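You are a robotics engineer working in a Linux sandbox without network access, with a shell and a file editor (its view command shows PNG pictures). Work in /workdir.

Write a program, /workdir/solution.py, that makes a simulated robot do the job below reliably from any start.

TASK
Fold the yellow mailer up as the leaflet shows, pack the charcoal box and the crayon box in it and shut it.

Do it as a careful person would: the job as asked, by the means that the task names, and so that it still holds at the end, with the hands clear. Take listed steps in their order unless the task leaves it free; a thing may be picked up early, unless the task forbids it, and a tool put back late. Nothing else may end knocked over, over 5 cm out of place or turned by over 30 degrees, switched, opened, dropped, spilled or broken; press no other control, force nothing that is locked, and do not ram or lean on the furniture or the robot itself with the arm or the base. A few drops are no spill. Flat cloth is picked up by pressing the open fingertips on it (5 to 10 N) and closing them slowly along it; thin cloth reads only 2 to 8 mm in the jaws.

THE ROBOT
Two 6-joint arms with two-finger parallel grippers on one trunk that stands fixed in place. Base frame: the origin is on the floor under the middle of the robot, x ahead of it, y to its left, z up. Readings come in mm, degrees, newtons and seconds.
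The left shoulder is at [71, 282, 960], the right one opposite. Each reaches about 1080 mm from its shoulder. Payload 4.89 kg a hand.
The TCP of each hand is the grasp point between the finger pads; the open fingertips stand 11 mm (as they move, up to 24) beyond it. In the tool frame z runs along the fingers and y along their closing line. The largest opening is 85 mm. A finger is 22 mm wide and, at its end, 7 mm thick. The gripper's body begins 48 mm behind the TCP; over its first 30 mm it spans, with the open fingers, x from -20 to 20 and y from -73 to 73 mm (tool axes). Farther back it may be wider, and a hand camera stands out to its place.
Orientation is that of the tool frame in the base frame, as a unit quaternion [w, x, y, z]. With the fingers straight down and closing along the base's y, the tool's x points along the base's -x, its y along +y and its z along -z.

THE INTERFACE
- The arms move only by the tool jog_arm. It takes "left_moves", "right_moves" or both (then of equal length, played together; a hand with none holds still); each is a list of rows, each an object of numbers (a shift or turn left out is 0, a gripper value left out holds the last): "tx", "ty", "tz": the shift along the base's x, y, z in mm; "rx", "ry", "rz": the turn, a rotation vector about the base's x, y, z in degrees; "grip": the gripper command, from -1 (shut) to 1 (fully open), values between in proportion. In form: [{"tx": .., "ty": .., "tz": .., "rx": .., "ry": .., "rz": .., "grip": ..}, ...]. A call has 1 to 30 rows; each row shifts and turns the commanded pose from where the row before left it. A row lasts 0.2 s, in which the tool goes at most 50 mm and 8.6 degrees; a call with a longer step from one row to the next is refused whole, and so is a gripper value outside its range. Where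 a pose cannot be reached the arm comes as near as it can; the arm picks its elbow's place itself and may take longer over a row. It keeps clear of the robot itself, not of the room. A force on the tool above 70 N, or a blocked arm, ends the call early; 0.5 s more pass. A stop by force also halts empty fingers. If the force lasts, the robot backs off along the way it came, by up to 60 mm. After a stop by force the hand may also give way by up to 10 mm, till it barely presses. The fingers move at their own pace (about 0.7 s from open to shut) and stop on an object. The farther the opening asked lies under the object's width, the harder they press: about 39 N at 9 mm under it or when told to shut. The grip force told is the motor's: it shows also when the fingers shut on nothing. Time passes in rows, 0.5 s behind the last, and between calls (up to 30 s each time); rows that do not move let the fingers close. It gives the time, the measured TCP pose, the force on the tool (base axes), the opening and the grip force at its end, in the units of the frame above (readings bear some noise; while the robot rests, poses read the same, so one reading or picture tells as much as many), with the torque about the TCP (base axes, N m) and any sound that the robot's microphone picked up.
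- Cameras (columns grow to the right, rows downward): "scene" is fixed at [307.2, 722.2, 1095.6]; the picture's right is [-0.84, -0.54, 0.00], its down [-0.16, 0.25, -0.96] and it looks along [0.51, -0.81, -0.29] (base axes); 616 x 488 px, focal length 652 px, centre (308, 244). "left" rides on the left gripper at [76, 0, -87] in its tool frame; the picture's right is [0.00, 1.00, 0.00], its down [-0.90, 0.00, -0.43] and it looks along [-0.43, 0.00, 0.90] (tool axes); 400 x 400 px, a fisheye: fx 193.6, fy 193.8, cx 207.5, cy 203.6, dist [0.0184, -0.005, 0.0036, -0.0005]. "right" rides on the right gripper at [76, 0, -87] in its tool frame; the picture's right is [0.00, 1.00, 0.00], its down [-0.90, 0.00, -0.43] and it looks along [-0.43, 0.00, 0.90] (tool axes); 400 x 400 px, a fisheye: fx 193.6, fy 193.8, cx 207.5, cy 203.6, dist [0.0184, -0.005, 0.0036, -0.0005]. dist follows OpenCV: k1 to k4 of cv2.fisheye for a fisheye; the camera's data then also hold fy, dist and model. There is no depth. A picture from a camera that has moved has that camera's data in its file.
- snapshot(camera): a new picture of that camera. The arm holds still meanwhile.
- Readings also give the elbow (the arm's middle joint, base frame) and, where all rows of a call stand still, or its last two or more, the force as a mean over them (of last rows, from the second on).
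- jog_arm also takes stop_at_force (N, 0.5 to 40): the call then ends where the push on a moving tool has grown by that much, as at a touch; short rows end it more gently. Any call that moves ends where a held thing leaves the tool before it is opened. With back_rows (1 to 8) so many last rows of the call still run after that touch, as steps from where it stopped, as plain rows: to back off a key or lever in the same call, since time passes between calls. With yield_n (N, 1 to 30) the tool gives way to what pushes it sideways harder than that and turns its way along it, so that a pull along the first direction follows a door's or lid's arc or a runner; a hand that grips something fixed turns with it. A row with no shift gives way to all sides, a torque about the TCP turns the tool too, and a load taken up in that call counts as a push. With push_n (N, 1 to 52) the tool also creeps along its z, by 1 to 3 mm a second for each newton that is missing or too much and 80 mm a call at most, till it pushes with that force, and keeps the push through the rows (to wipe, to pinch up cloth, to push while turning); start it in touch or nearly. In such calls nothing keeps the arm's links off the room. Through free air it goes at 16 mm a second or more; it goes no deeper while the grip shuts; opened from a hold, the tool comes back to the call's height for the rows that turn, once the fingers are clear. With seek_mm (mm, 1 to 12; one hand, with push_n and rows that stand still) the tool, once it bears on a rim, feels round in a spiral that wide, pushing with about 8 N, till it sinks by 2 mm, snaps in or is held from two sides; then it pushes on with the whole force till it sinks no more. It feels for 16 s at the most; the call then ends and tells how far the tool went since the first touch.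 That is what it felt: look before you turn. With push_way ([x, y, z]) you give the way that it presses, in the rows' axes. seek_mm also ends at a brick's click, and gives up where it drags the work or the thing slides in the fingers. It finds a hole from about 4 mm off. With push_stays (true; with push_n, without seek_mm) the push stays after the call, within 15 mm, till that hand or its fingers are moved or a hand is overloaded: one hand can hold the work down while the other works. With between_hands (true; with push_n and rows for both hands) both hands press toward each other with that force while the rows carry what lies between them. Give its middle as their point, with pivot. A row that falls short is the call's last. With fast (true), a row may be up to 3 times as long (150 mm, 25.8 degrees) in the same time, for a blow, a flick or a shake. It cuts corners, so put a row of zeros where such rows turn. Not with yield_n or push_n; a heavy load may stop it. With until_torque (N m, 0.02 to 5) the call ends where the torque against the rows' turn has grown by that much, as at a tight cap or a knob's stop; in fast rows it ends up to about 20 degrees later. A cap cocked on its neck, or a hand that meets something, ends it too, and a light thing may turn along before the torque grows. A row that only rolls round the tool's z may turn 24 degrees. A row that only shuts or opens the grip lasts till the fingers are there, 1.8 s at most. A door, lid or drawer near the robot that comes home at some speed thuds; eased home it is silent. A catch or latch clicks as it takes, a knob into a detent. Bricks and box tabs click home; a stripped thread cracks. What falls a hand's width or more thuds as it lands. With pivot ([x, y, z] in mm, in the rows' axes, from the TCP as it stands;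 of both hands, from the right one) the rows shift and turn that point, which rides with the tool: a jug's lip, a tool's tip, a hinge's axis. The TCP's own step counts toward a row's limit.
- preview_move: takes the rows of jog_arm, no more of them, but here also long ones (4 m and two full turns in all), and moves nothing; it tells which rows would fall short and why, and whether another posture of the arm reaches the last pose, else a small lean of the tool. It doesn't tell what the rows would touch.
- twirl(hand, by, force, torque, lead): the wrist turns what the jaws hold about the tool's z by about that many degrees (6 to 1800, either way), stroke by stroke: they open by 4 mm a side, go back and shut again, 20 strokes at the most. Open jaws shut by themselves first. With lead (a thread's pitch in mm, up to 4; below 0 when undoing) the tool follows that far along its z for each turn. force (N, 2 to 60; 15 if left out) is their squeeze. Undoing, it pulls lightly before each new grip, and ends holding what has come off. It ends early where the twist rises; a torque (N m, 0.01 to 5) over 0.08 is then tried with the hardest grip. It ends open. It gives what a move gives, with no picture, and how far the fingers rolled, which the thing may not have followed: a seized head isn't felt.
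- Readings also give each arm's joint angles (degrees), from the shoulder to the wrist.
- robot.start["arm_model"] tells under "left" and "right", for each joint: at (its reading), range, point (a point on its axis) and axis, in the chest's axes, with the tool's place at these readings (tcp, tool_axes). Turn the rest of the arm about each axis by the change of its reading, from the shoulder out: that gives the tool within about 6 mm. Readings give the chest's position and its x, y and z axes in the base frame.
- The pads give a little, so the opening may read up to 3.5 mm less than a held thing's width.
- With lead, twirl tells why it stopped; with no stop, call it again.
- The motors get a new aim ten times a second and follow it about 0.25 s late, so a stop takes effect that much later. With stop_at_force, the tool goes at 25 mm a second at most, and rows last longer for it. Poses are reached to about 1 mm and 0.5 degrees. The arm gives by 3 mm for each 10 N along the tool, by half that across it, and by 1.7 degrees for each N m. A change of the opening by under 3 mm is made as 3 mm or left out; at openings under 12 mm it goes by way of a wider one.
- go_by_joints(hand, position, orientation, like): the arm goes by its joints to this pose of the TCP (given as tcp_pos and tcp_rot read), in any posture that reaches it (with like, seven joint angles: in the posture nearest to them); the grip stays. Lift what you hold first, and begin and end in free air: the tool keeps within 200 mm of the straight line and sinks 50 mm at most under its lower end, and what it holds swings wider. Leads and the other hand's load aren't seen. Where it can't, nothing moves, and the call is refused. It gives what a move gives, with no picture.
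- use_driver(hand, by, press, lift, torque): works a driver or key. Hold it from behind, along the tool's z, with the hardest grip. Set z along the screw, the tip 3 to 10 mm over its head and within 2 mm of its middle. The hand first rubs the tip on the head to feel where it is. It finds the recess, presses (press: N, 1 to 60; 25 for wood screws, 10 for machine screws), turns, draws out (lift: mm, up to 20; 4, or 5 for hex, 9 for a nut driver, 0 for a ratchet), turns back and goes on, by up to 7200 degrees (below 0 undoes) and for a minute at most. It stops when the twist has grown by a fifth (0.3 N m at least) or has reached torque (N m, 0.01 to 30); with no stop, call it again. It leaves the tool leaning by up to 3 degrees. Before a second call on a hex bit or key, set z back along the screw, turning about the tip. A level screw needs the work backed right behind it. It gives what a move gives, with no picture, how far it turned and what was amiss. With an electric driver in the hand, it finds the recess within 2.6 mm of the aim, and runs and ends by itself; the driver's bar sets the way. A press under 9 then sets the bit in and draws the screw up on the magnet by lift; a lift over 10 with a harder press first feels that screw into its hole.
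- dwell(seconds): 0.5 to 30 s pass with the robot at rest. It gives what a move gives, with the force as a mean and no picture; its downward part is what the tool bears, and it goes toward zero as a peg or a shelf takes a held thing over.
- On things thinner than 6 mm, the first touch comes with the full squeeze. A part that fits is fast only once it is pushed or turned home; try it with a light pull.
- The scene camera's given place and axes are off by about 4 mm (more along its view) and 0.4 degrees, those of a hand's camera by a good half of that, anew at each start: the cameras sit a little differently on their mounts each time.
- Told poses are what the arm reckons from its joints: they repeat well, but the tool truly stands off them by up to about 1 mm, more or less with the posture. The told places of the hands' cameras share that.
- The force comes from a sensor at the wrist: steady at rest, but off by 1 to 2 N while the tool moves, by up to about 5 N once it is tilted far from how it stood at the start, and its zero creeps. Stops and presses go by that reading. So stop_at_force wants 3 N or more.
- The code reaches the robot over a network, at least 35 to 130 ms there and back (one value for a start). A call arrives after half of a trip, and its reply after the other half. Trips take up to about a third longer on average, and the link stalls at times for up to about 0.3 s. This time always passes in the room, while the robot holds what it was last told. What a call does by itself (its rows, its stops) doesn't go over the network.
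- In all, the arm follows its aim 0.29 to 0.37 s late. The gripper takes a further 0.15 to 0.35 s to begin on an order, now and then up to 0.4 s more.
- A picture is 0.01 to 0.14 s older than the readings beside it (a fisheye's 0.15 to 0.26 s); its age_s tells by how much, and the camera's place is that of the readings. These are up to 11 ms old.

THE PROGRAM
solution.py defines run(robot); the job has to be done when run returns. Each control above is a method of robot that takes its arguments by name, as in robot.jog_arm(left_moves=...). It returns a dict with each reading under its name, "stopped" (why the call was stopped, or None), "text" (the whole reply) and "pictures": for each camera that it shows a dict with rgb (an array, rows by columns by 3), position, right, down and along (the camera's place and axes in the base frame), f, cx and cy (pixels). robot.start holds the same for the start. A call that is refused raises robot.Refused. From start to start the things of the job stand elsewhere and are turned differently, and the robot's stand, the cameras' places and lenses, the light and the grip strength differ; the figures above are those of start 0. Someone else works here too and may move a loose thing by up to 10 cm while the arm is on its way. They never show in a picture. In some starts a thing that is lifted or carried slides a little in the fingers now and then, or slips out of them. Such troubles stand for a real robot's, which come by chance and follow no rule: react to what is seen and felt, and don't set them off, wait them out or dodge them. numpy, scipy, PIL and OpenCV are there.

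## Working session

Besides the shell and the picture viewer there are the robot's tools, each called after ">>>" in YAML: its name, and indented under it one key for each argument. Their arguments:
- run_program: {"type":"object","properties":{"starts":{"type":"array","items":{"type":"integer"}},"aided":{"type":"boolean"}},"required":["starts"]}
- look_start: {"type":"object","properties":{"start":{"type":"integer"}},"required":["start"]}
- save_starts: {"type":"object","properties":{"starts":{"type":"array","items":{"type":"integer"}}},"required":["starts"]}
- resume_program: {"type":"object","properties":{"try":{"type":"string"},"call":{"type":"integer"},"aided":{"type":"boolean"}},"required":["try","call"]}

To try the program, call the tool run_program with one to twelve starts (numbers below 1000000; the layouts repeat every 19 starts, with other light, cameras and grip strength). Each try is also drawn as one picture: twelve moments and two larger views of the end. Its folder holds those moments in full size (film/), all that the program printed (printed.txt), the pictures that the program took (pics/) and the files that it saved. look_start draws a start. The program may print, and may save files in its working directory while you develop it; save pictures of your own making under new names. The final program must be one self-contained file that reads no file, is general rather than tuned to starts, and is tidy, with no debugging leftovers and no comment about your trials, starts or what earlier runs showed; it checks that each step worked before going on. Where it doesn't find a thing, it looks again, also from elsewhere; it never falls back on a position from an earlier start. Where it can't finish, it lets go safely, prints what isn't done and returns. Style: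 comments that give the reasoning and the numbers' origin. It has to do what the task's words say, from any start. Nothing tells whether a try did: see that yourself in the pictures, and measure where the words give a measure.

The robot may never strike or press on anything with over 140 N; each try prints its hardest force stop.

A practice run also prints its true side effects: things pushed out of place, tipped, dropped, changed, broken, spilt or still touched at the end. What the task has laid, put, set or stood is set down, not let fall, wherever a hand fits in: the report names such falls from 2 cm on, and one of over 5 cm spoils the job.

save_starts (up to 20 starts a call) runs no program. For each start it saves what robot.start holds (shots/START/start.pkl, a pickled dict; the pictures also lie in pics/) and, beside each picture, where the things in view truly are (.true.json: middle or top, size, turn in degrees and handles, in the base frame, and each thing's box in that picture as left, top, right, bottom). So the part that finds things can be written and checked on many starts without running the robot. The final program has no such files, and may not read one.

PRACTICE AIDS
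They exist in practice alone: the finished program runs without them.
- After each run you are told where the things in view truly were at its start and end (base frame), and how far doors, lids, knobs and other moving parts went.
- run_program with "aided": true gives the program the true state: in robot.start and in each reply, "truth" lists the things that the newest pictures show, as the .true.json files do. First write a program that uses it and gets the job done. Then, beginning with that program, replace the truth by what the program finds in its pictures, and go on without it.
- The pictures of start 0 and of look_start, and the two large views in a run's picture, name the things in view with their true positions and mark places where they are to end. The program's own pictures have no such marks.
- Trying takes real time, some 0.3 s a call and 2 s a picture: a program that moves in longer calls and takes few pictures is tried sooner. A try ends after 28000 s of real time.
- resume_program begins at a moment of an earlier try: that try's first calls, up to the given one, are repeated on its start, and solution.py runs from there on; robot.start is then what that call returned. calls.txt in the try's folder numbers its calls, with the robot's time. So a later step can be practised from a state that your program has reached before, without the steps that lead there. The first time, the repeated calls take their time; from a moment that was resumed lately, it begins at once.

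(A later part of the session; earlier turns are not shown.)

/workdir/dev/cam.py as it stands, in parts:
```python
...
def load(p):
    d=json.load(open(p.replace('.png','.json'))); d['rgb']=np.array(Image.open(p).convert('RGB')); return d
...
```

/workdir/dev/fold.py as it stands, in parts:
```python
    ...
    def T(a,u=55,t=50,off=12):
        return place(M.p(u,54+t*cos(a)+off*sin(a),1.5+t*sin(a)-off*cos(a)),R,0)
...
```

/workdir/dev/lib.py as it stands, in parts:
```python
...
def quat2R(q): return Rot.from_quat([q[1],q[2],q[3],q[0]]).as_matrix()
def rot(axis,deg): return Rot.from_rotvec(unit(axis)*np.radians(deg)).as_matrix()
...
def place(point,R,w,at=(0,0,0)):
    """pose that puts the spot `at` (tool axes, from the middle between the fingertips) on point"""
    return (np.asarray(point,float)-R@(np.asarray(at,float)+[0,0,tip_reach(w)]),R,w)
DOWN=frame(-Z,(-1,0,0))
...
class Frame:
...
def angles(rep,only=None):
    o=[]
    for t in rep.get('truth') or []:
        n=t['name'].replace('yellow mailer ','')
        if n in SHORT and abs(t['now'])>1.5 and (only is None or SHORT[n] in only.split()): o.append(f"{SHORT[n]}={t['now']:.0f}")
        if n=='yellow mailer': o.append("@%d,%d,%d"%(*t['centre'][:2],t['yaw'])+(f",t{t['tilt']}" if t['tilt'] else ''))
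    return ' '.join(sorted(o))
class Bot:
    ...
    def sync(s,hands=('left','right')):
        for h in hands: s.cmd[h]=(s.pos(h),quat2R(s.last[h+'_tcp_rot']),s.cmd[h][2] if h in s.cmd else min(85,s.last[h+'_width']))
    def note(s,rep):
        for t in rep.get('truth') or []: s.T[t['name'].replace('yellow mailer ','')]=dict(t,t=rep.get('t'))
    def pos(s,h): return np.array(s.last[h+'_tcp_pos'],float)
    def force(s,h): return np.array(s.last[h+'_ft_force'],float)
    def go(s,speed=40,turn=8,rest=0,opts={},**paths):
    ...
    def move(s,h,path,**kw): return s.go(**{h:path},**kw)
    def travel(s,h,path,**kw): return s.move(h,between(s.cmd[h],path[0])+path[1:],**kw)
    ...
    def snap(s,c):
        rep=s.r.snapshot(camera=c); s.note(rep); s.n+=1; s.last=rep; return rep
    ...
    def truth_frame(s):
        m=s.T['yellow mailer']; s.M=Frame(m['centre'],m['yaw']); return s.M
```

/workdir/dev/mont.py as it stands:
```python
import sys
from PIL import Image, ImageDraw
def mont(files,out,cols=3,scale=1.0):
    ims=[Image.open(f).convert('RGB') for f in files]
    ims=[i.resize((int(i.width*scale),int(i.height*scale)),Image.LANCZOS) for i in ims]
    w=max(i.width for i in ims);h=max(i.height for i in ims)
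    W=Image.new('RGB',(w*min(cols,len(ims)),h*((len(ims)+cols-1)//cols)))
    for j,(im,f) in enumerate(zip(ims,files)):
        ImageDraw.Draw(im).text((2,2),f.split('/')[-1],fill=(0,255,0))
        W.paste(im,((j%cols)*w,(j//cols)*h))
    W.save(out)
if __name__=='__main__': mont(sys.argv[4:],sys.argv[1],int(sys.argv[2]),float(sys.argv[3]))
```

```bash
cd /workdir && cat mk.sh && cat dev/lib.py && cat dev/fold.py && cat dev/m.py && ls runs dev
```

```text
#!/bin/sh
cat "$@" > /workdir/solution.py
import numpy as np, cv2, pickle
from scipy.spatial.transform import Rotation as Rot
np.set_printoptions(precision=1, suppress=True, linewidth=200)
Z=np.array([0,0,1.]); TABLE=740.
HAND={1:'right',-1:'left'}
def sin(a): return np.sin(np.radians(a))
def cos(a): return np.cos(np.radians(a))
def unit(v):
    v=np.asarray(v,float); return v/np.linalg.norm(v)
def quat2R(q): return Rot.from_quat([q[1],q[2],q[3],q[0]]).as_matrix()
def rot(axis,deg): return Rot.from_rotvec(unit(axis)*np.radians(deg)).as_matrix()
def frame(z,x):
    z=unit(z); x=np.asarray(x,float); x=unit(x-z*(x@z)); return np.stack([x,np.cross(z,x),z],1)
def tip_reach(w): return np.sqrt(57**2-(w/2-5)**2)-32.4
def place(point,R,w,at=(0,0,0)):
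    """pose that puts the spot `at` (tool axes, from the middle between the fingertips) on point"""
    return (np.asarray(point,float)-R@(np.asarray(at,float)+[0,0,tip_reach(w)]),R,w)
DOWN=frame(-Z,(-1,0,0))
def lean_and_roll(R):
    ax=np.cross(-Z,R[:,2]); n=np.linalg.norm(ax)
    lean=ax/max(n,1e-9)*np.arctan2(n,-R[2,2])
    roll=(Rot.from_rotvec(-lean).as_matrix()@R@DOWN.T)
    return np.r_[lean,np.arctan2(roll[1,0],roll[0,0])]
def between(a,c):
    """poses from a to c that never roll the camera through the far side, where the last joint ends"""
    ka,kc=lean_and_roll(a[1]),lean_and_roll(c[1]); n=int(np.degrees(np.linalg.norm(kc-ka))/7.5)+1; out=[]
    for f in np.arange(1,n+1)/n:
        k=ka+(kc-ka)*f
        out.append((a[0]+(c[0]-a[0])*f,Rot.from_rotvec(k[:3]).as_matrix()@rot(Z,np.degrees(k[3]))@DOWN,c[2] if f>.999 else a[2]+(c[2]-a[2])*f))
    return out
class Frame:
    def __init__(s,c,yaw):
        s.c=np.array([c[0],c[1],TABLE]); s.yaw=yaw; s.R=rot(Z,yaw); s.U,s.V=s.R[:,0],s.R[:,1]
    def p(s,u,v,h): return s.c+s.R@np.array([u,v,h],float)
    def d(s,u,v,h): return s.R@np.array([u,v,h],float)
    def loc(s,P): return s.R.T@(np.asarray(P,float)-s.c)
    def fr(s,z,x): return frame(s.d(*z),s.d(*x))
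SHORT={'front wall':'F','back wall':'B','lid':'lid','tuck flap':'tuck'}
for sd,k in(('left','L'),('right','R')):
    for n,a in(('front ear','fe'),('back ear','be'),('outer wall','o'),('wall top','t'),('inner wall','i'),('lid wing','w')): SHORT[sd+' '+n]=k+a
def angles(rep,only=None):
    o=[]
    for t in rep.get('truth') or []:
        n=t['name'].replace('yellow mailer ','')
        if n in SHORT and abs(t['now'])>1.5 and (only is None or SHORT[n] in only.split()): o.append(f"{SHORT[n]}={t['now']:.0f}")
        if n=='yellow mailer': o.append("@%d,%d,%d"%(*t['centre'][:2],t['yaw'])+(f",t{t['tilt']}" if t['tilt'] else ''))
    return ' '.join(sorted(o))
class Bot:
    def __init__(s,robot):
        s.r=robot; s.last=robot.start; s.cmd={}; s.T={}; s.n=0
        s.sync(); s.note(robot.start)
    def sync(s,hands=('left','right')):
        for h in hands: s.cmd[h]=(s.pos(h),quat2R(s.last[h+'_tcp_rot']),s.cmd[h][2] if h in s.cmd else min(85,s.last[h+'_width']))
    def note(s,rep):
        for t in rep.get('truth') or []: s.T[t['name'].replace('yellow mailer ','')]=dict(t,t=rep.get('t'))
    def pos(s,h): return np.array(s.last[h+'_tcp_pos'],float)
    def force(s,h): return np.array(s.last[h+'_ft_force'],float)
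    def go(s,speed=40,turn=8,rest=0,opts={},**paths):
        cur={h:s.cmd[h] for h in paths}; out={h:[] for h in paths}
        for i in range(len(next(iter(paths.values())))):
            k=1
            for h in paths:
                p,R,w=paths[h][i]
                k=max(k,np.linalg.norm(p-cur[h][0])/speed,np.degrees(Rot.from_matrix(R@cur[h][1].T).magnitude())/turn,abs(w-cur[h][2])/20)
            k=int(np.ceil(k))
            for h in paths:
                p,R,w=paths[h][i]
                d=(p-cur[h][0])/k; r=np.degrees(Rot.from_matrix(R@cur[h][1].T).as_rotvec())/k
                for j in range(k):
                    row=dict(zip(('tx','ty','tz','rx','ry','rz'),map(float,(*d,*r))))
                    if w!=cur[h][2]: row['grip']=float(np.clip((cur[h][2]+(w-cur[h][2])*(j+1)/k)/42.5-1,-1,1))
                    out[h].append(row)
                cur[h]=(p,R,w)
        for h in out: out[h]+=[{'tx':0.}]*rest
        for i in range(0,len(out[h]),30):
            s.last=s.r.jog_arm(**{h+'_moves':out[h][i:i+30] for h in out},**opts); s.note(s.last); s.n+=1
            if s.last['stopped']:
                print('STOP',s.n,s.last['stopped'][:150]); s.cmd.update(cur); s.sync(list(paths)); return False
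        s.cmd.update(cur)
        for h in paths:
            e=np.linalg.norm(s.pos(h)-cur[h][0]); a=np.degrees(Rot.from_matrix(quat2R(s.last[h+'_tcp_rot'])@cur[h][1].T).magnitude())
            if e>4+np.linalg.norm(s.force(h))*.45 or a>4: print('SHORT',s.n,h,'%.0f mm %.0f deg'%(e,a),[l for l in s.last['text'].split('\n') if ': [' not in l and 'width' not in l and 'finger_f' not in l][1:]); assert e<30
        return True
    def move(s,h,path,**kw): return s.go(**{h:path},**kw)
    def travel(s,h,path,**kw): return s.move(h,between(s.cmd[h],path[0])+path[1:],**kw)
    def shift(s,h,d,**kw):
        p,R,w=s.cmd[h]; return s.move(h,[(p+d,R,w)],**kw)
    def snap(s,c):
        rep=s.r.snapshot(camera=c); s.note(rep); s.n+=1; s.last=rep; return rep
    def press(s,h,way,force,stiff=2.6,most=25):
        gone=0
        for _ in range(8):
            lack=force+s.force(h)@way
            if abs(lack)<max(1,.12*force): return True
            step=min(lack/stiff,most-gone); gone+=step
            s.shift(h,way*step,rest=2,speed=8)
        return False
    def log(s,tag,h=None,only=None):
        print(s.n,tag,*(('F',s.M.R.T@s.force(h)) if h else ()),angles(s.last,only))
    def truth_frame(s):
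        m=s.T['yellow mailer']; s.M=Frame(m['centre'],m['yaw']); return s.M
def clear(b,*hands,h=190):
    """back out along the fingers, then up"""
    paths={}
    for k in hands:
        p,R,w=b.cmd[k]; q=p+Z*12; r=q-R[:,2]*40
        paths[k]=[(q,R,w),(r,R,w),(np.r_[r[:2],max(r[2],TABLE+h)],R,w)]
    b.go(**paths)
def hold(b,s,u,v,tilt,slim=True,force=30):
    M=b.M; h=HAND[s]
    z=(-s*sin(tilt),0,-cos(tilt))
    R=M.fr(z,(-s,0,0) if slim else (0,-1,0))
    at=(-10,0,0) if slim else (0,-6*np.sign(R[2,1]),0)
    b.travel(h,[place(M.p(u,v,130),R,0,at),place(M.p(u,v,8),R,0,at)])
    b.move(h,[place(M.p(u,v,-3),R,0,at)],speed=6,rest=2)
    b.press(h,-Z,force)
def pad_pose(point,out,side,tilt,w=85):
    """pad A's tip edge on point; A is the finger on the `out` side, the hand leans outward by tilt"""
    R=frame(-out*sin(tilt)-Z*cos(tilt),side)
    return place(point,R,w,(0,np.sign(R[:,1]@out)*w/2,0))
def lift_edge(b,h,hinge,out,length,side,push=8,upto=45):
    P=lambda r,hh,tilt=6:pad_pose(hinge+out*r+Z*hh,out,side,tilt)
    b.travel(h,[P(length+7,130),P(length+7,8)])
    b.move(h,[P(length+7,0)],rest=2,speed=4)
    b.press(h,-Z,2,most=4)
    b.shift(h,-out*9,speed=4,rest=2)
    b.press(h,-out,push+1,stiff=2.4,most=8); b.log('edge',h,'')
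    p=b.cmd[h][0]-P(0,0)[0]; r=p@out; h0=p[2]; print('   r,h0',r.round(1),h0.round(1))
    b.move(h,[P(r*cos(a),h0+1+r*sin(a)) for a in np.arange(3,upto+1,3)],speed=5)
    b.log('lifted',h)
    b.move(h,[P(r*cos(upto)+12,r*sin(upto)+8),P(length+14,r*sin(upto),20),P(length+12,6,45)])
    b.log('let go')
def back_wall(b):
    M=b.M
    hold(b,-1,-10,176,35)
    hinge=M.p(79.8,176,0)
    lift_edge(b,'right',hinge,M.U,48.7,-M.V,push=7)
    W=lambda r,a,w,tilt=40:pad_pose(hinge+M.U*(r*cos(a)+1.5*sin(a))+Z*(1.5+r*sin(a)-1.5*cos(a)),M.U,-M.V,tilt,w)
    n=-M.U*sin(50)+Z*cos(50); piv=W(18,50,0)[0]+W(18,50,0)[1][:,2]*24
    def S(pose):
        Q=rot(n,15); return (piv+Q@(pose[0]-piv),Q@pose[1],pose[2])
    b.move('right',[W(40,9,85,45),W(38,20,70),W(34,35,55),W(28,50,40),S(W(18,50,40)),S(W(18,50,20)),S(W(18,50,3))],speed=8,rest=2)
    p,R,w=b.cmd['right']; b.move('right',[(p,R,0)],rest=2); b.log('pinched %.1f'%b.last['right_width'],'right')
    clear(b,'left',h=100)
    Rh=M.fr((0,sin(48),-cos(48)),(0,-1,0))
    b.travel('left',[place(M.p(0,-40,100),Rh,85,(10,0,0)),place(M.p(0,-40,8),Rh,85,(10,0,0))])
    b.move('left',[place(M.p(0,-40,-3),Rh,85,(10,0,0))],speed=6,rest=2); b.press('left',-Z,32); b.log('hold','left')
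    axis=M.p(0,54,1.5)
    b.move('right',[(axis+rot(M.U,a)@(p-axis),rot(M.U,a)@R,0) for a in range(4,89,4)],speed=10); b.log('raised','right')
    b.snap('scene')
    p,R,w=b.cmd['right']; b.move('right',[(p,R,25)],rest=2); b.move('right',[(p-R[:,2]*50,R,25),(p+M.U*130,R,0)]); b.log('let go')
    R=M.fr((-.78,-.45,-.43),(0,-.8,.6))
    def T(a,u=55,t=50,off=12):
        return place(M.p(u,54+t*cos(a)+off*sin(a),1.5+t*sin(a)-off*cos(a)),R,0)
    b.travel('right',[place(M.p(200,130,90),R,0),place(M.p(170,130,19),R,0),place(M.p(55,130,19),R,0)]); b.log('under','right')
    b.snap('scene')
    b.move('right',[T(a) for a in (35,45,60,75,90)],speed=10); b.log('90','right')
    b.move('right',[T(a) for a in(100,110,120,130,138)],speed=8,rest=2); b.log('138','right')
    b.snap('scene')
    b.r.dwell(seconds=10); b.n+=1
    b.move('right',[T(a) for a in(120,100,80,60)]+[T(50,170)],speed=15); b.log('free','right')
    clear(b,'left','right')
    b.snap('scene'); b.log('end')
def front_wall(b):
    M=b.M
    hold(b,-1,-25,22,30,slim=False)
    hinge=M.p(40,-54,0)
    lift_edge(b,'right',hinge,-M.V,60,M.U,push=9,upto=39)
    T=lambda a,r=47:pad_pose(hinge-M.V*(r*cos(a)+1.5*sin(a))+Z*(1.5+r*sin(a)-1.5*cos(a)),-M.V,M.U,45)
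    b.move('right',[T(7,52)]+[T(a) for a in np.arange(20,141,10)],speed=8,rest=2); b.log('140','right')
    b.snap('scene')
    b.move('right',[T(a) for a in(120,100,80,60,40)],speed=12); b.log('free')
    clear(b,'right')
    b.snap('scene'); b.log('end')
def run(robot):
    b=Bot(robot); b.truth_frame(); b.M=Frame((631,43),-91.6)
    back_wall(b); b.truth_frame()
    front_wall(b)
dev:
cam.py
e1.py
e2.py
e3.py
e4.py
fold.py
last.sh
lib.py
m.py
mont.py

runs:
002_start7
003_start7
004_start7
005_start7
006_start7
007_start7
008_start7
009_start7
010_start7
011_start7
```

View /workdir/start0/pics/000_scene.png

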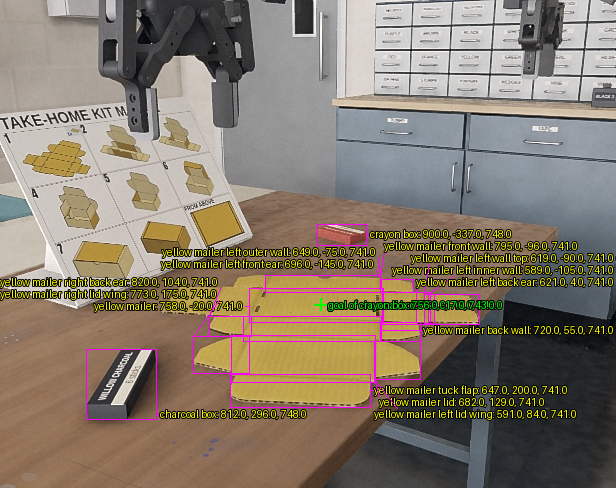

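```bash
cd /workdir && cat dev/cam.py dev/last.sh && python3 -c "
import json
d=json.load(open('shots/7/pics/000_scene.true.json'))
for t in (d if isinstance(d,list) else d.get('things',d)): print(t)
" | cut -c1-420; ls v | head -80
```

```text
import json, numpy as np, cv2
from PIL import Image
def load(p):
    d=json.load(open(p.replace('.png','.json'))); d['rgb']=np.array(Image.open(p).convert('RGB')); return d
def project(pic,P):
    P=np.asarray(P,float)-np.asarray(pic['position'])
    x,y,z=(P@np.asarray(pic[k],float) for k in('right','down','along'))
    if 'dist' in pic:
        r=np.hypot(x,y)+1e-9; t=np.arctan2(r,z); k=pic['dist']
        td=t*(1+k[0]*t**2+k[1]*t**4+k[2]*t**6+k[3]*t**8)
        return np.stack([pic['cx']+pic['f']*td*x/r,pic['cy']+pic['fy']*td*y/r],-1)
    return np.stack([pic['cx']+pic['f']*x/z,pic['cy']+pic['f']*y/z],-1)
def rectify(pic,c,yaw,u0,u1,v0,v1,s=3,z=743):
    a=np.radians(yaw);U=np.array([np.cos(a),np.sin(a),0]);V=np.array([-np.sin(a),np.cos(a),0])
    uu,vv=np.meshgrid(np.arange(u0,u1,1/s),np.arange(v1,v0,-1/s))
    P=np.array([c[0],c[1],z])+uu[...,None]*U+vv[...,None]*V
    q=project(pic,P).astype(np.float32)
    im=cv2.remap(pic['rgb'],q[...,0],q[...,1],cv2.INTER_CUBIC)
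    return im
def grid(im,u0,u1,v0,v1,s,step=20):
    o=im.copy()
    for u in range(int(np.ceil(u0/step))*step,u1,step):
        x=int(round((u-u0)*s)); cv2.line(o,(x,0),(x,o.shape[0]),(0,0,255),1); cv2.putText(im,str(u),(x+2,12),0,.4,(255,255,255)); cv2.putText(o,str(u),(x+2,12),0,.4,(255,255,255))
    for v in range(int(np.ceil(v0/step))*step,v1,step):
        y=int(round((v1-v)*s)); cv2.line(o,(0,y),(o.shape[1],y),(0,0,255),1); cv2.putText(im,str(v),(2,y-2),0,.4,(255,255,255));cv2.putText(o,str(v),(2,y-2),0,.4,(255,255,255))
    return cv2.addWeighted(im,.7,o,.3,0)
#!/bin/sh
# montage of the last run's own pictures: last.sh camera cols scale [sed range]
d=$(ls -d /workdir/runs/*/ | tail -1)
python3 /workdir/dev/mont.py /workdir/v/m.png ${2:-3} ${3:-0.8} $(ls $d/pics/*${1:-scene}.png | grep -v /000_ | sed -n "${4:-1,\$}p")
{'name': 'yellow mailer', 'centre': [631.0, 43.0, 741.0], 'size': [181.0, 108.0, 3.0], 'yaw': -92.0, 'tilt': 0, 'foot_top_z': [740.0, 743.0], 'box': [179, 340, 337, 404]}
{'name': 'charcoal box', 'centre': [793.0, 324.0, 748.0], 'size': [125.0, 40.0, 17.0], 'yaw': -100.0, 'tilt': 0, 'foot_top_z': [740.0, 757.0], 'box': [184, 282, 240, 311]}
{'name': 'yellow mailer inside', 'top': [635.0, 43.0, 743.0], 'size': [137.0, 81.0], 'yaw': -92.0}
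{'name': 'crayon box', 'centre': [793.0, -208.0, 748.0], 'size': [85.0, 48.0, 17.0], 'yaw': 114.0, 'tilt': 0, 'foot_top_z': [740.0, 757.0], 'box': [459, 360, 535, 396]}
{'name': 'yellow mailer right inner wall', 'centre': [626.0, -146.0, 741.0], 'handles': [[625.0, -168.0, 741.0]], 'moves': 'turns', 'axis': [-1.0, 0.03, 0.0], 'pivot': [627.0, -116.0, 741.0], 'now': 0.0, 'shut_open': [90.0, 0.0], 'box': [322, 391, 421, 441]}
{'name': 'yellow mailer right front ear', 'centre': [545.0, -66.0, 741.0], 'handles': [[548.0, -84.0, 741.0]], 'moves': 'turns', 'axis': [-1.0, 0.03, 0.0], 'pivot': [543.0, -42.0, 741.0], 'now': -0.0, 'shut_open': [90.0, 0.0], 'box': [234, 402, 301, 431]}
{'name': 'yellow mailer right wall top', 'centre': [627.0, -113.0, 741.0], 'moves': 'turns', 'axis': [-1.0, 0.03, 0.0], 'pivot': [627.0, -109.0, 741.0], 'now': 0.0, 'shut_open': [90.0, 0.0], 'box': [318, 389, 379, 422]}
{'name': 'yellow mailer right outer wall', 'centre': [628.0, -79.0, 741.0], 'moves': 'turns', 'axis': [-1.0, 0.03, 0.0], 'pivot': [629.0, -48.0, 741.0], 'now': -0.0, 'shut_open': [90.0, 0.0], 'box': [275, 374, 378, 422]}
{'name': 'yellow mailer left inner wall', 'centre': [636.0, 231.0, 741.0], 'handles': [[636.0, 254.0, 741.0]], 'moves': 'turns', 'axis': [1.0, -0.03, 0.0], 'pivot': [635.0, 201.0, 741.0], 'now': 0.0, 'shut_open': [90.0, 0.0], 'box': [131, 321, 210, 349]}
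{'name': 'yellow mailer right back ear', 'centre': [711.0, -71.0, 741.0], 'handles': [[707.0, -89.0, 741.0]], 'moves': 'turns', 'axis': [-1.0, 0.03, 0.0], 'pivot': [714.0, -47.0, 741.0], 'now': 0.0, 'shut_open': [90.0, 0.0], 'box': [338, 361, 389, 385]}
{'name': 'yellow mailer left wall top', 'centre': [635.0, 198.0, 741.0], 'moves': 'turns', 'axis': [1.0, -0.03, 0.0], 'pivot': [635.0, 195.0, 741.0], 'now': 0.0, 'shut_open': [90.0, 0.0], 'box': [152, 330, 213, 349]}
{'name': 'yellow mailer front wall', 'centre': [547.0, 45.0, 741.0], 'moves': 'turns', 'axis': [0.03, 1.0, 0.0], 'pivot': [577.0, 44.0, 741.0], 'now': 0.0, 'shut_open': [90.0, 0.0], 'box': [140, 361, 273, 422]}
{'name': 'yellow mailer left outer wall', 'centre': [634.0, 164.0, 741.0], 'moves': 'turns', 'axis': [1.0, -0.03, 0.0], 'pivot': [633.0, 134.0, 741.0], 'now': -0.0, 'shut_open': [90.0, 0.0], 'box': [152, 330, 241, 362]}
{'name': 'yellow mailer left back ear', 'centre': [717.0, 152.0, 741.0], 'handles': [[714.0, 170.0, 741.0]], 'moves': 'turns', 'axis': [1.0, -0.03, 0.0], 'pivot': [718.0, 128.0, 741.0], 'now': 0.0, 'shut_open': [90.0, 0.0], 'box': [224, 325, 273, 340]}
{'name': 'yellow mailer back wall', 'centre': [716.0, 41.0, 741.0], 'moves': 'turns', 'axis': [-0.03, -1.0, 0.0], 'pivot': [685.0, 41.0, 741.0], 'now': -0.0, 'shut_open': [90.0, 0.0], 'box': [243, 330, 366, 374]}
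{'name': 'yellow mailer left lid wing', 'centre': [801.0, 140.0, 741.0], 'handles': [[813.0, 162.0, 741.0]], 'moves': 'turns', 'axis': [1.0, -0.03, 0.0], 'pivot': [799.0, 118.0, 741.0], 'now': 0.0, 'shut_open': [90.0, 0.0], 'box': [272, 312, 321, 331]}
leaf0.png
m.png
sc0.png
sc12.png
sc18.png
sc6.png
```

View /workdir/runs/011_start7/film.png

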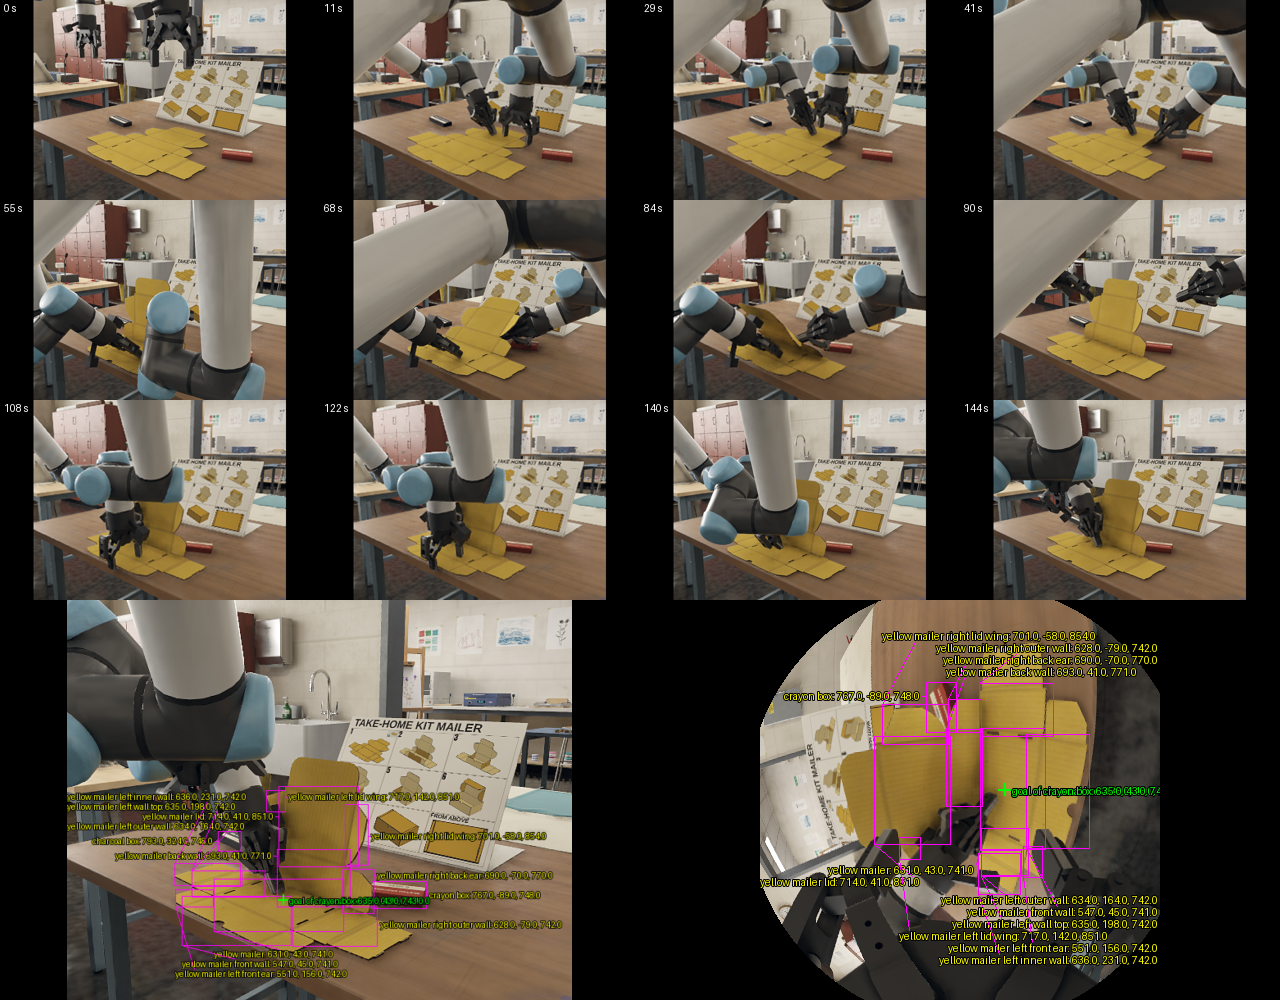

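View /workdir/v/leaf0.png

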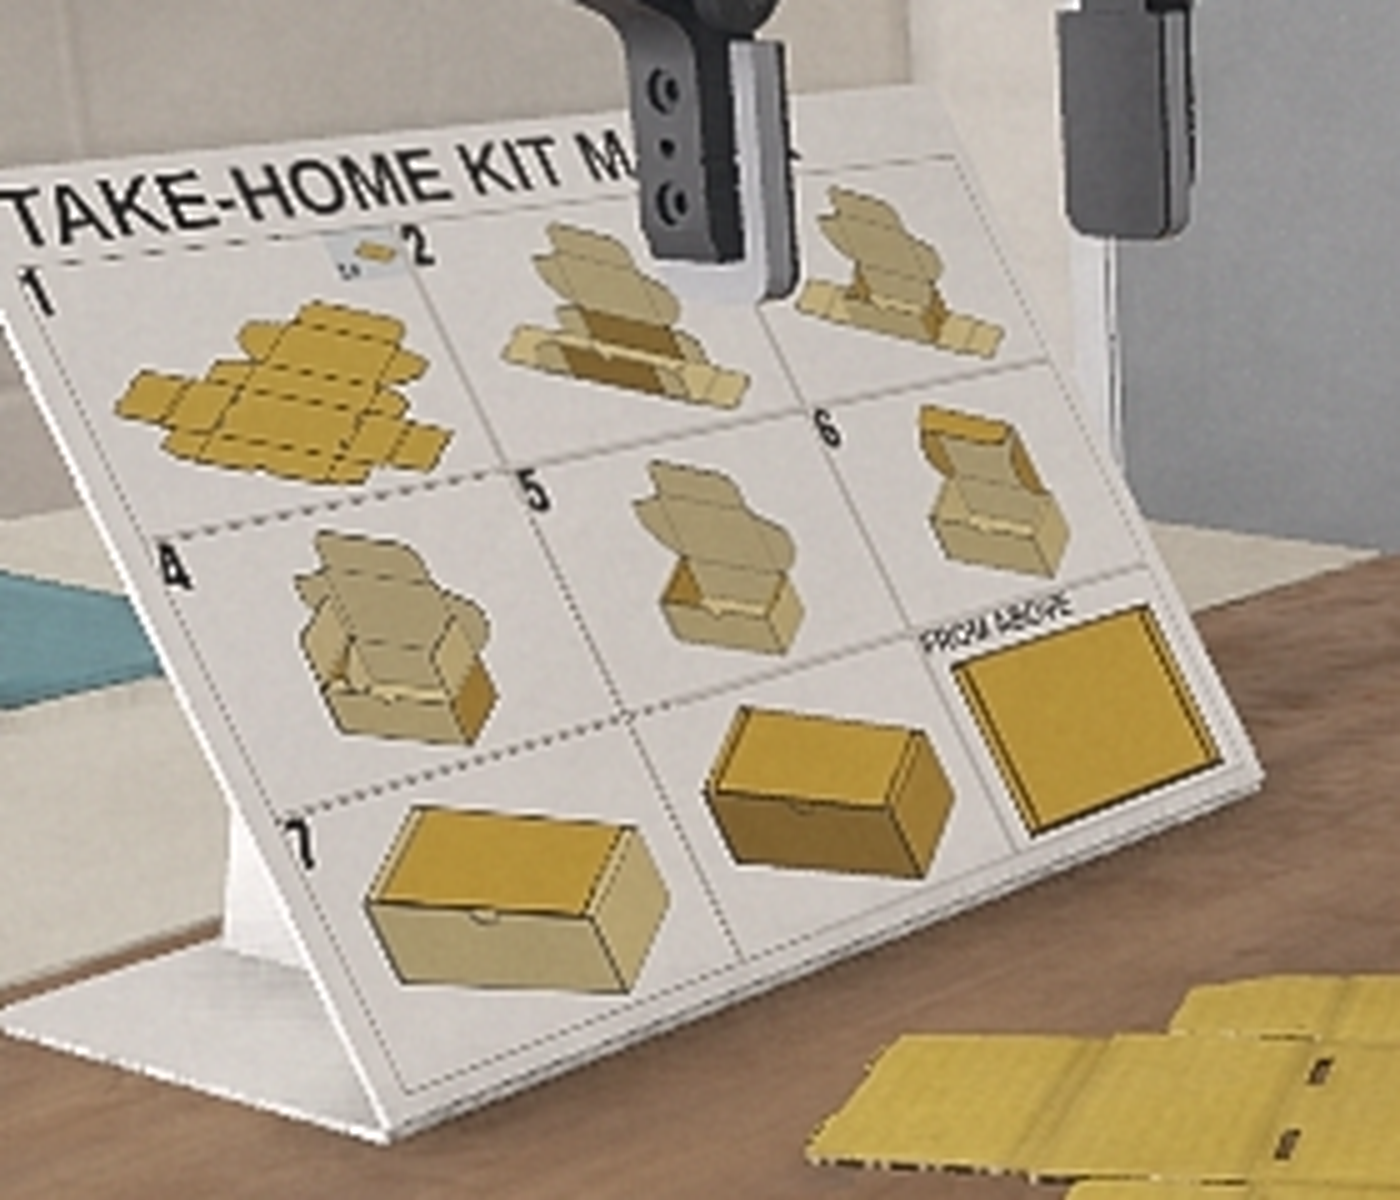

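```bash
cd /workdir && cat runs/011_start7/printed.txt | cut -c1-200 | tail -40; cat dev/e4.py | head -50
```

```text
14 edge F [7.  0.3 2.4] @631,43,-92
   r,h0 47.3 0.0
15 lifted F [6.7 0.4 4. ] @631,43,-92 Rw=43
16 let go @631,43,-92 Rw=17
18 pinched 3.3 F [1.  2.7 1. ] @631,43,-91 Rw=49
22 hold F [-3.6  0.3 29.1] @631,43,-91 Rw=49
23 raised F [-0.2  2.2  0.3] @631,43,-91 B=86 Rw=51 lid=4
26 let go @632,43,-91 B=34 Rw=30
28 under F [ 6.8  1.2 13.8] @632,43,-91 B=37 Rw=30
30 90 F [ 0.7  3.4 -0.5] @632,43,-91 B=91 Rw=30
31 138 F [1.1 3.5 2.2] @632,43,-91 B=133 Rw=30
34 free F [0.9 0.7 1. ] @632,43,-92 B=76 Rw=30
36 end @630,43,-92 B=76 Rw=30
59 edge F [ -0.6 -11.1   1. ] @631,43,-92
   r,h0 59.7 -4.0
60 lifted F [-0.3 -0.6 -0.1] @631,43,-92 B=75
61 let go @631,43,-92 B=75
63 140 F [-1.7 -1.2  2.1] @631,43,-92 B=75 Rw=30
65 free @631,43,-92 B=75
67 end @631,43,-92 B=75 Rw=30
def run(robot):
    b=Bot(robot); M=Frame((631,43),-91.6)
    def rep(tag,h='right'):
        print(tag,M.loc(b.pos(h)),'F',M.R.T@b.force(h),b.last[h+'_torque'],angles(b.last))
    sc=robot.start['pictures']['scene']
    al=np.array(sc['along']); rt=np.array(sc['right']); dn=np.array(sc['down'])
    p=np.array(sc['position'])+al*480+dn*90
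    print(p)
    ah=unit([al[0],al[1],0])
    for x,g,tag in((-ah,1,'a'),(-ah,0,'b'),(-ah,-1,'c'),(-np.cross(ah,Z)*np.sign(np.cross(ah,Z)[0]),-1,'d')):
        R=frame(-Z,x); b.go({'right':[(p,R,g)]*6}); s=b.snap('scene')
        pickle.dump((s['pictures']['scene'],b.pos('right'),quat2R(b.last['right_tcp_rot']),b.last['right_width']),open('g_%s.pkl'%tag,'wb'))
    R=M.fr((0,0,-1),(0,-1,0))
    b.go({'right':[(M.p(0,20,120),R,1),(M.p(0,20,18),R,1)]})
    b.go({'right':[(M.p(0,20,7),R,1)]*3}); rep('press')
    for k in(10,20,40,60,80):
        b.go({'right':[(M.p(0,20+k,7),R,1)]},speed=8); rep('drag')
    for k in(5,10,20,40):
        b.go({'right':[(M.p(0,100,7),rot(Z,k)@R,1)]},turn=4); rep('turn')
    b.go({'right':[(M.p(0,100,100),rot(Z,40)@R,1)]}); print(angles(b.snap('scene')))
```

```bash
cd /workdir && python3 - <<'E'
import re
s=open('dev/lib.py').read()
a=s.index("    def go(s,"); b=s.index("    def move(s,")
new='''    def go(s,speed=40,turn=8,rest=0,opts={},**paths):
        cur={h:s.cmd[h] for h in paths}; steps=[]
        for i in range(len(next(iter(paths.values())))):
            k=1
            for h in paths:
                p,R,w=paths[h][i]
                k=max(k,np.linalg.norm(p-cur[h][0])/speed,np.degrees(Rot.from_matrix(R@cur[h][1].T).magnitude())/turn,abs(w-cur[h][2])/20)
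            k=int(np.ceil(k))
            for f in np.arange(1,k+1)/k:
                steps.append({h:(cur[h][0]+(paths[h][i][0]-cur[h][0])*f,Rot.from_rotvec(Rot.from_matrix(paths[h][i][1]@cur[h][1].T).as_rotvec()*f).as_matrix()@cur[h][1],cur[h][2]+(paths[h][i][2]-cur[h][2])*f) for h in paths})
            cur={h:paths[h][i] for h in paths}
        steps+=[cur]*rest
        while steps:
            part,steps=steps[:30],steps[30:]; out={h:[] for h in paths}
            for st in part:
                for h in paths:
                    (p,R,w),(p0,R0,w0)=st[h],s.cmd[h]
                    row=dict(zip(('tx','ty','tz','rx','ry','rz'),map(float,np.round((*(p-p0),*np.degrees(Rot.from_matrix(R@R0.T).as_rotvec())),4))))
                    if abs(w-w0)>1e-6: row['grip']=float(np.clip(w/42.5-1,-1,1))
                    out[h].append(row); s.cmd[h]=st[h]
            s.last=s.r.jog_arm(**{h+'_moves':out[h] for h in out},**opts); s.note(s.last); s.n+=1
            if s.last['stopped']:
                print('STOP',s.n,s.last['stopped'][:150]); s.sync(list(paths))
                if 'left the' in s.last['stopped'] and not s.carrying:
                    k=int(np.argmin([sum(np.linalg.norm(st[h][0]-s.cmd[h][0]) for h in paths) for st in part]))
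                    todo=(part[k+1:]+steps) or [cur]
                    return s.go(speed=48,turn=8.4,opts=opts,**{h:[st[h] for st in todo] for h in paths})
                return False
        for h in paths:
            e=np.linalg.norm(s.pos(h)-cur[h][0]); a=np.degrees(Rot.from_matrix(quat2R(s.last[h+'_tcp_rot'])@cur[h][1].T).magnitude())
            if e>4+np.linalg.norm(s.force(h))*.45 or a>4: print('SHORT',s.n,h,'%.0f mm %.0f deg'%(e,a),[l for l in s.last['text'].split('\\n') if ': [' not in l and 'width' not in l and 'finger_f' not in l][1:]); assert e<30
        return True
'''
s=s[:a]+new+s[b:]
s=s.replace("s.T={}; s.n=0","s.T={}; s.n=0; s.carrying=False")
open('dev/lib.py','w').write(s)
E
cat > dev/setup.py <<'E'
HALF=[(0,-114),(87.5,-114),(87.5,-111),(111,-110),(135.5,-95),(135.5,-54.5),(151.8,-54.5),(158.5,-51),(215,-48),(215,48),(158.5,51),(151.8,54.5),(135.5,54.5),(135.5,95),(111,110),(79.8,115),(100,124),(115,141),(128.5,160),(128.5,193),(79.8,211),(73,219.7),(73,258),(58,273),(0,273)]
OUTLINE=np.array(HALF+[(-u,v) for u,v in HALF[-2:0:-1]],np.float32)
def wrap(a,period=360): return (a+period/2)%period-period/2
def upright(yaw): return rot(Z,yaw)@DOWN
def park(b,h,name,width):
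    t=b.T[name]; c=np.array([*t['centre'][:2],TABLE]); yaw=wrap(t['yaw'],180); s=1 if h=='left' else -1
    R=upright(yaw)
    b.travel(h,[place(c+Z*120,R,85),place(c+Z*20,R,width+25),place(c+Z*5,R,width+25)])
    b.move(h,[place(c+Z*5,R,width+6),place(c+Z*5,R,width-3)],rest=4); print('grip',b.last[h+'_width'],b.last[h+'_finger_force'])
    d=np.array([700,s*390,TABLE])
    b.move(h,[place(c+Z*13,R,width-3),place(d+Z*13,DOWN,width-3)],speed=25)
    b.move(h,[place(d+Z*5,DOWN,width-3)],speed=5,rest=1)
    b.move(h,[place(d+Z*5,DOWN,width+20)],rest=3)
    b.move(h,[place(d+Z*170,DOWN,width+20)])
def stroke(b,A,B):
    """drag the blank from frame A to frame B"""
    pts=np.array([(u,v,3) for u in range(-200,201,10) for v in range(-100,261,10) if cv2.pointPolygonTest(OUTLINE,(u,v),True)>=24],float)
    mid=Frame((A.c+B.c)/2,A.yaw+wrap(B.yaw-A.yaw)/2)
    P=np.stack([F.c+pts@F.R.T for F in(A,mid,B)])
    ok=(P[...,0].min(0)>600)&(P[...,0].max(0)<830); pts,P=pts[ok],P[:,ok]
    gap=(P[:,:,None,1]-P[:,None,:,1]).min(0)
    score=np.minimum(gap,260)-.15*np.abs(P[1,:,None,0]-P[1,None,:,0])-.1*np.abs(P[1,:,None,1]+P[1,None,:,1]-2*mid.p(0,45,0)[1])
    i,j=np.unravel_index(score.argmax(),score.shape); spot={'left':pts[i],'right':pts[j]}
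    print('stroke',pts[i],pts[j],gap[i,j].round())
    def pose(h,f,up):
        c=A.p(0,45,0)*(1-f)+B.p(0,45,0)*f; d=wrap(B.yaw-A.yaw); F=Frame(c,A.yaw+d*f)
        return place(F.p(*(spot[h]-[0,45,0]))+Z*up,upright(d*(f-.5)),0)
    b.go(**{h:[pose(h,0,90),pose(h,0,6)] for h in spot})
    b.go(**{h:[pose(h,0,-4)] for h in spot},speed=5,rest=2); print('F',b.force('left'),b.force('right'))
    b.go(**{h:[pose(h,f,-4) for f in np.linspace(0,1,11)[1:]] for h in spot},speed=12,rest=1); print('F',b.force('left'),b.force('right'),angles(b.last))
    b.go(**{h:[pose(h,1,5),pose(h,1,90)] for h in spot})
def square_up(b,goal):
    for _ in range(6):
        b.snap('left'); A=b.truth_frame(); d=wrap(goal.yaw-A.yaw)
        if abs(d)<3 and np.linalg.norm(goal.c-A.c)<10: return
        n=int(abs(d)/60)+1; yaw=A.yaw+d/n
        if n==1: B=goal
        else:
            F=Frame((0,0),yaw); far=(OUTLINE@F.R[:2,:2].T)[:,0].max()
            B=Frame((905-far,-F.p(0,45,0)[1]),yaw)
        print('to',B.c,B.yaw); stroke(b,A,B)
def setup(b):
    for c in('left','right'): b.snap(c)
    park(b,'left','charcoal box',40); park(b,'right','crayon box',48)
    square_up(b,Frame((640,0),-90))
E
cat > dev/m.py <<'E'
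def run(robot):
    b=Bot(robot); setup(b)
E
./mk.sh dev/lib.py dev/setup.py dev/m.py
```

```text
(no output)
```

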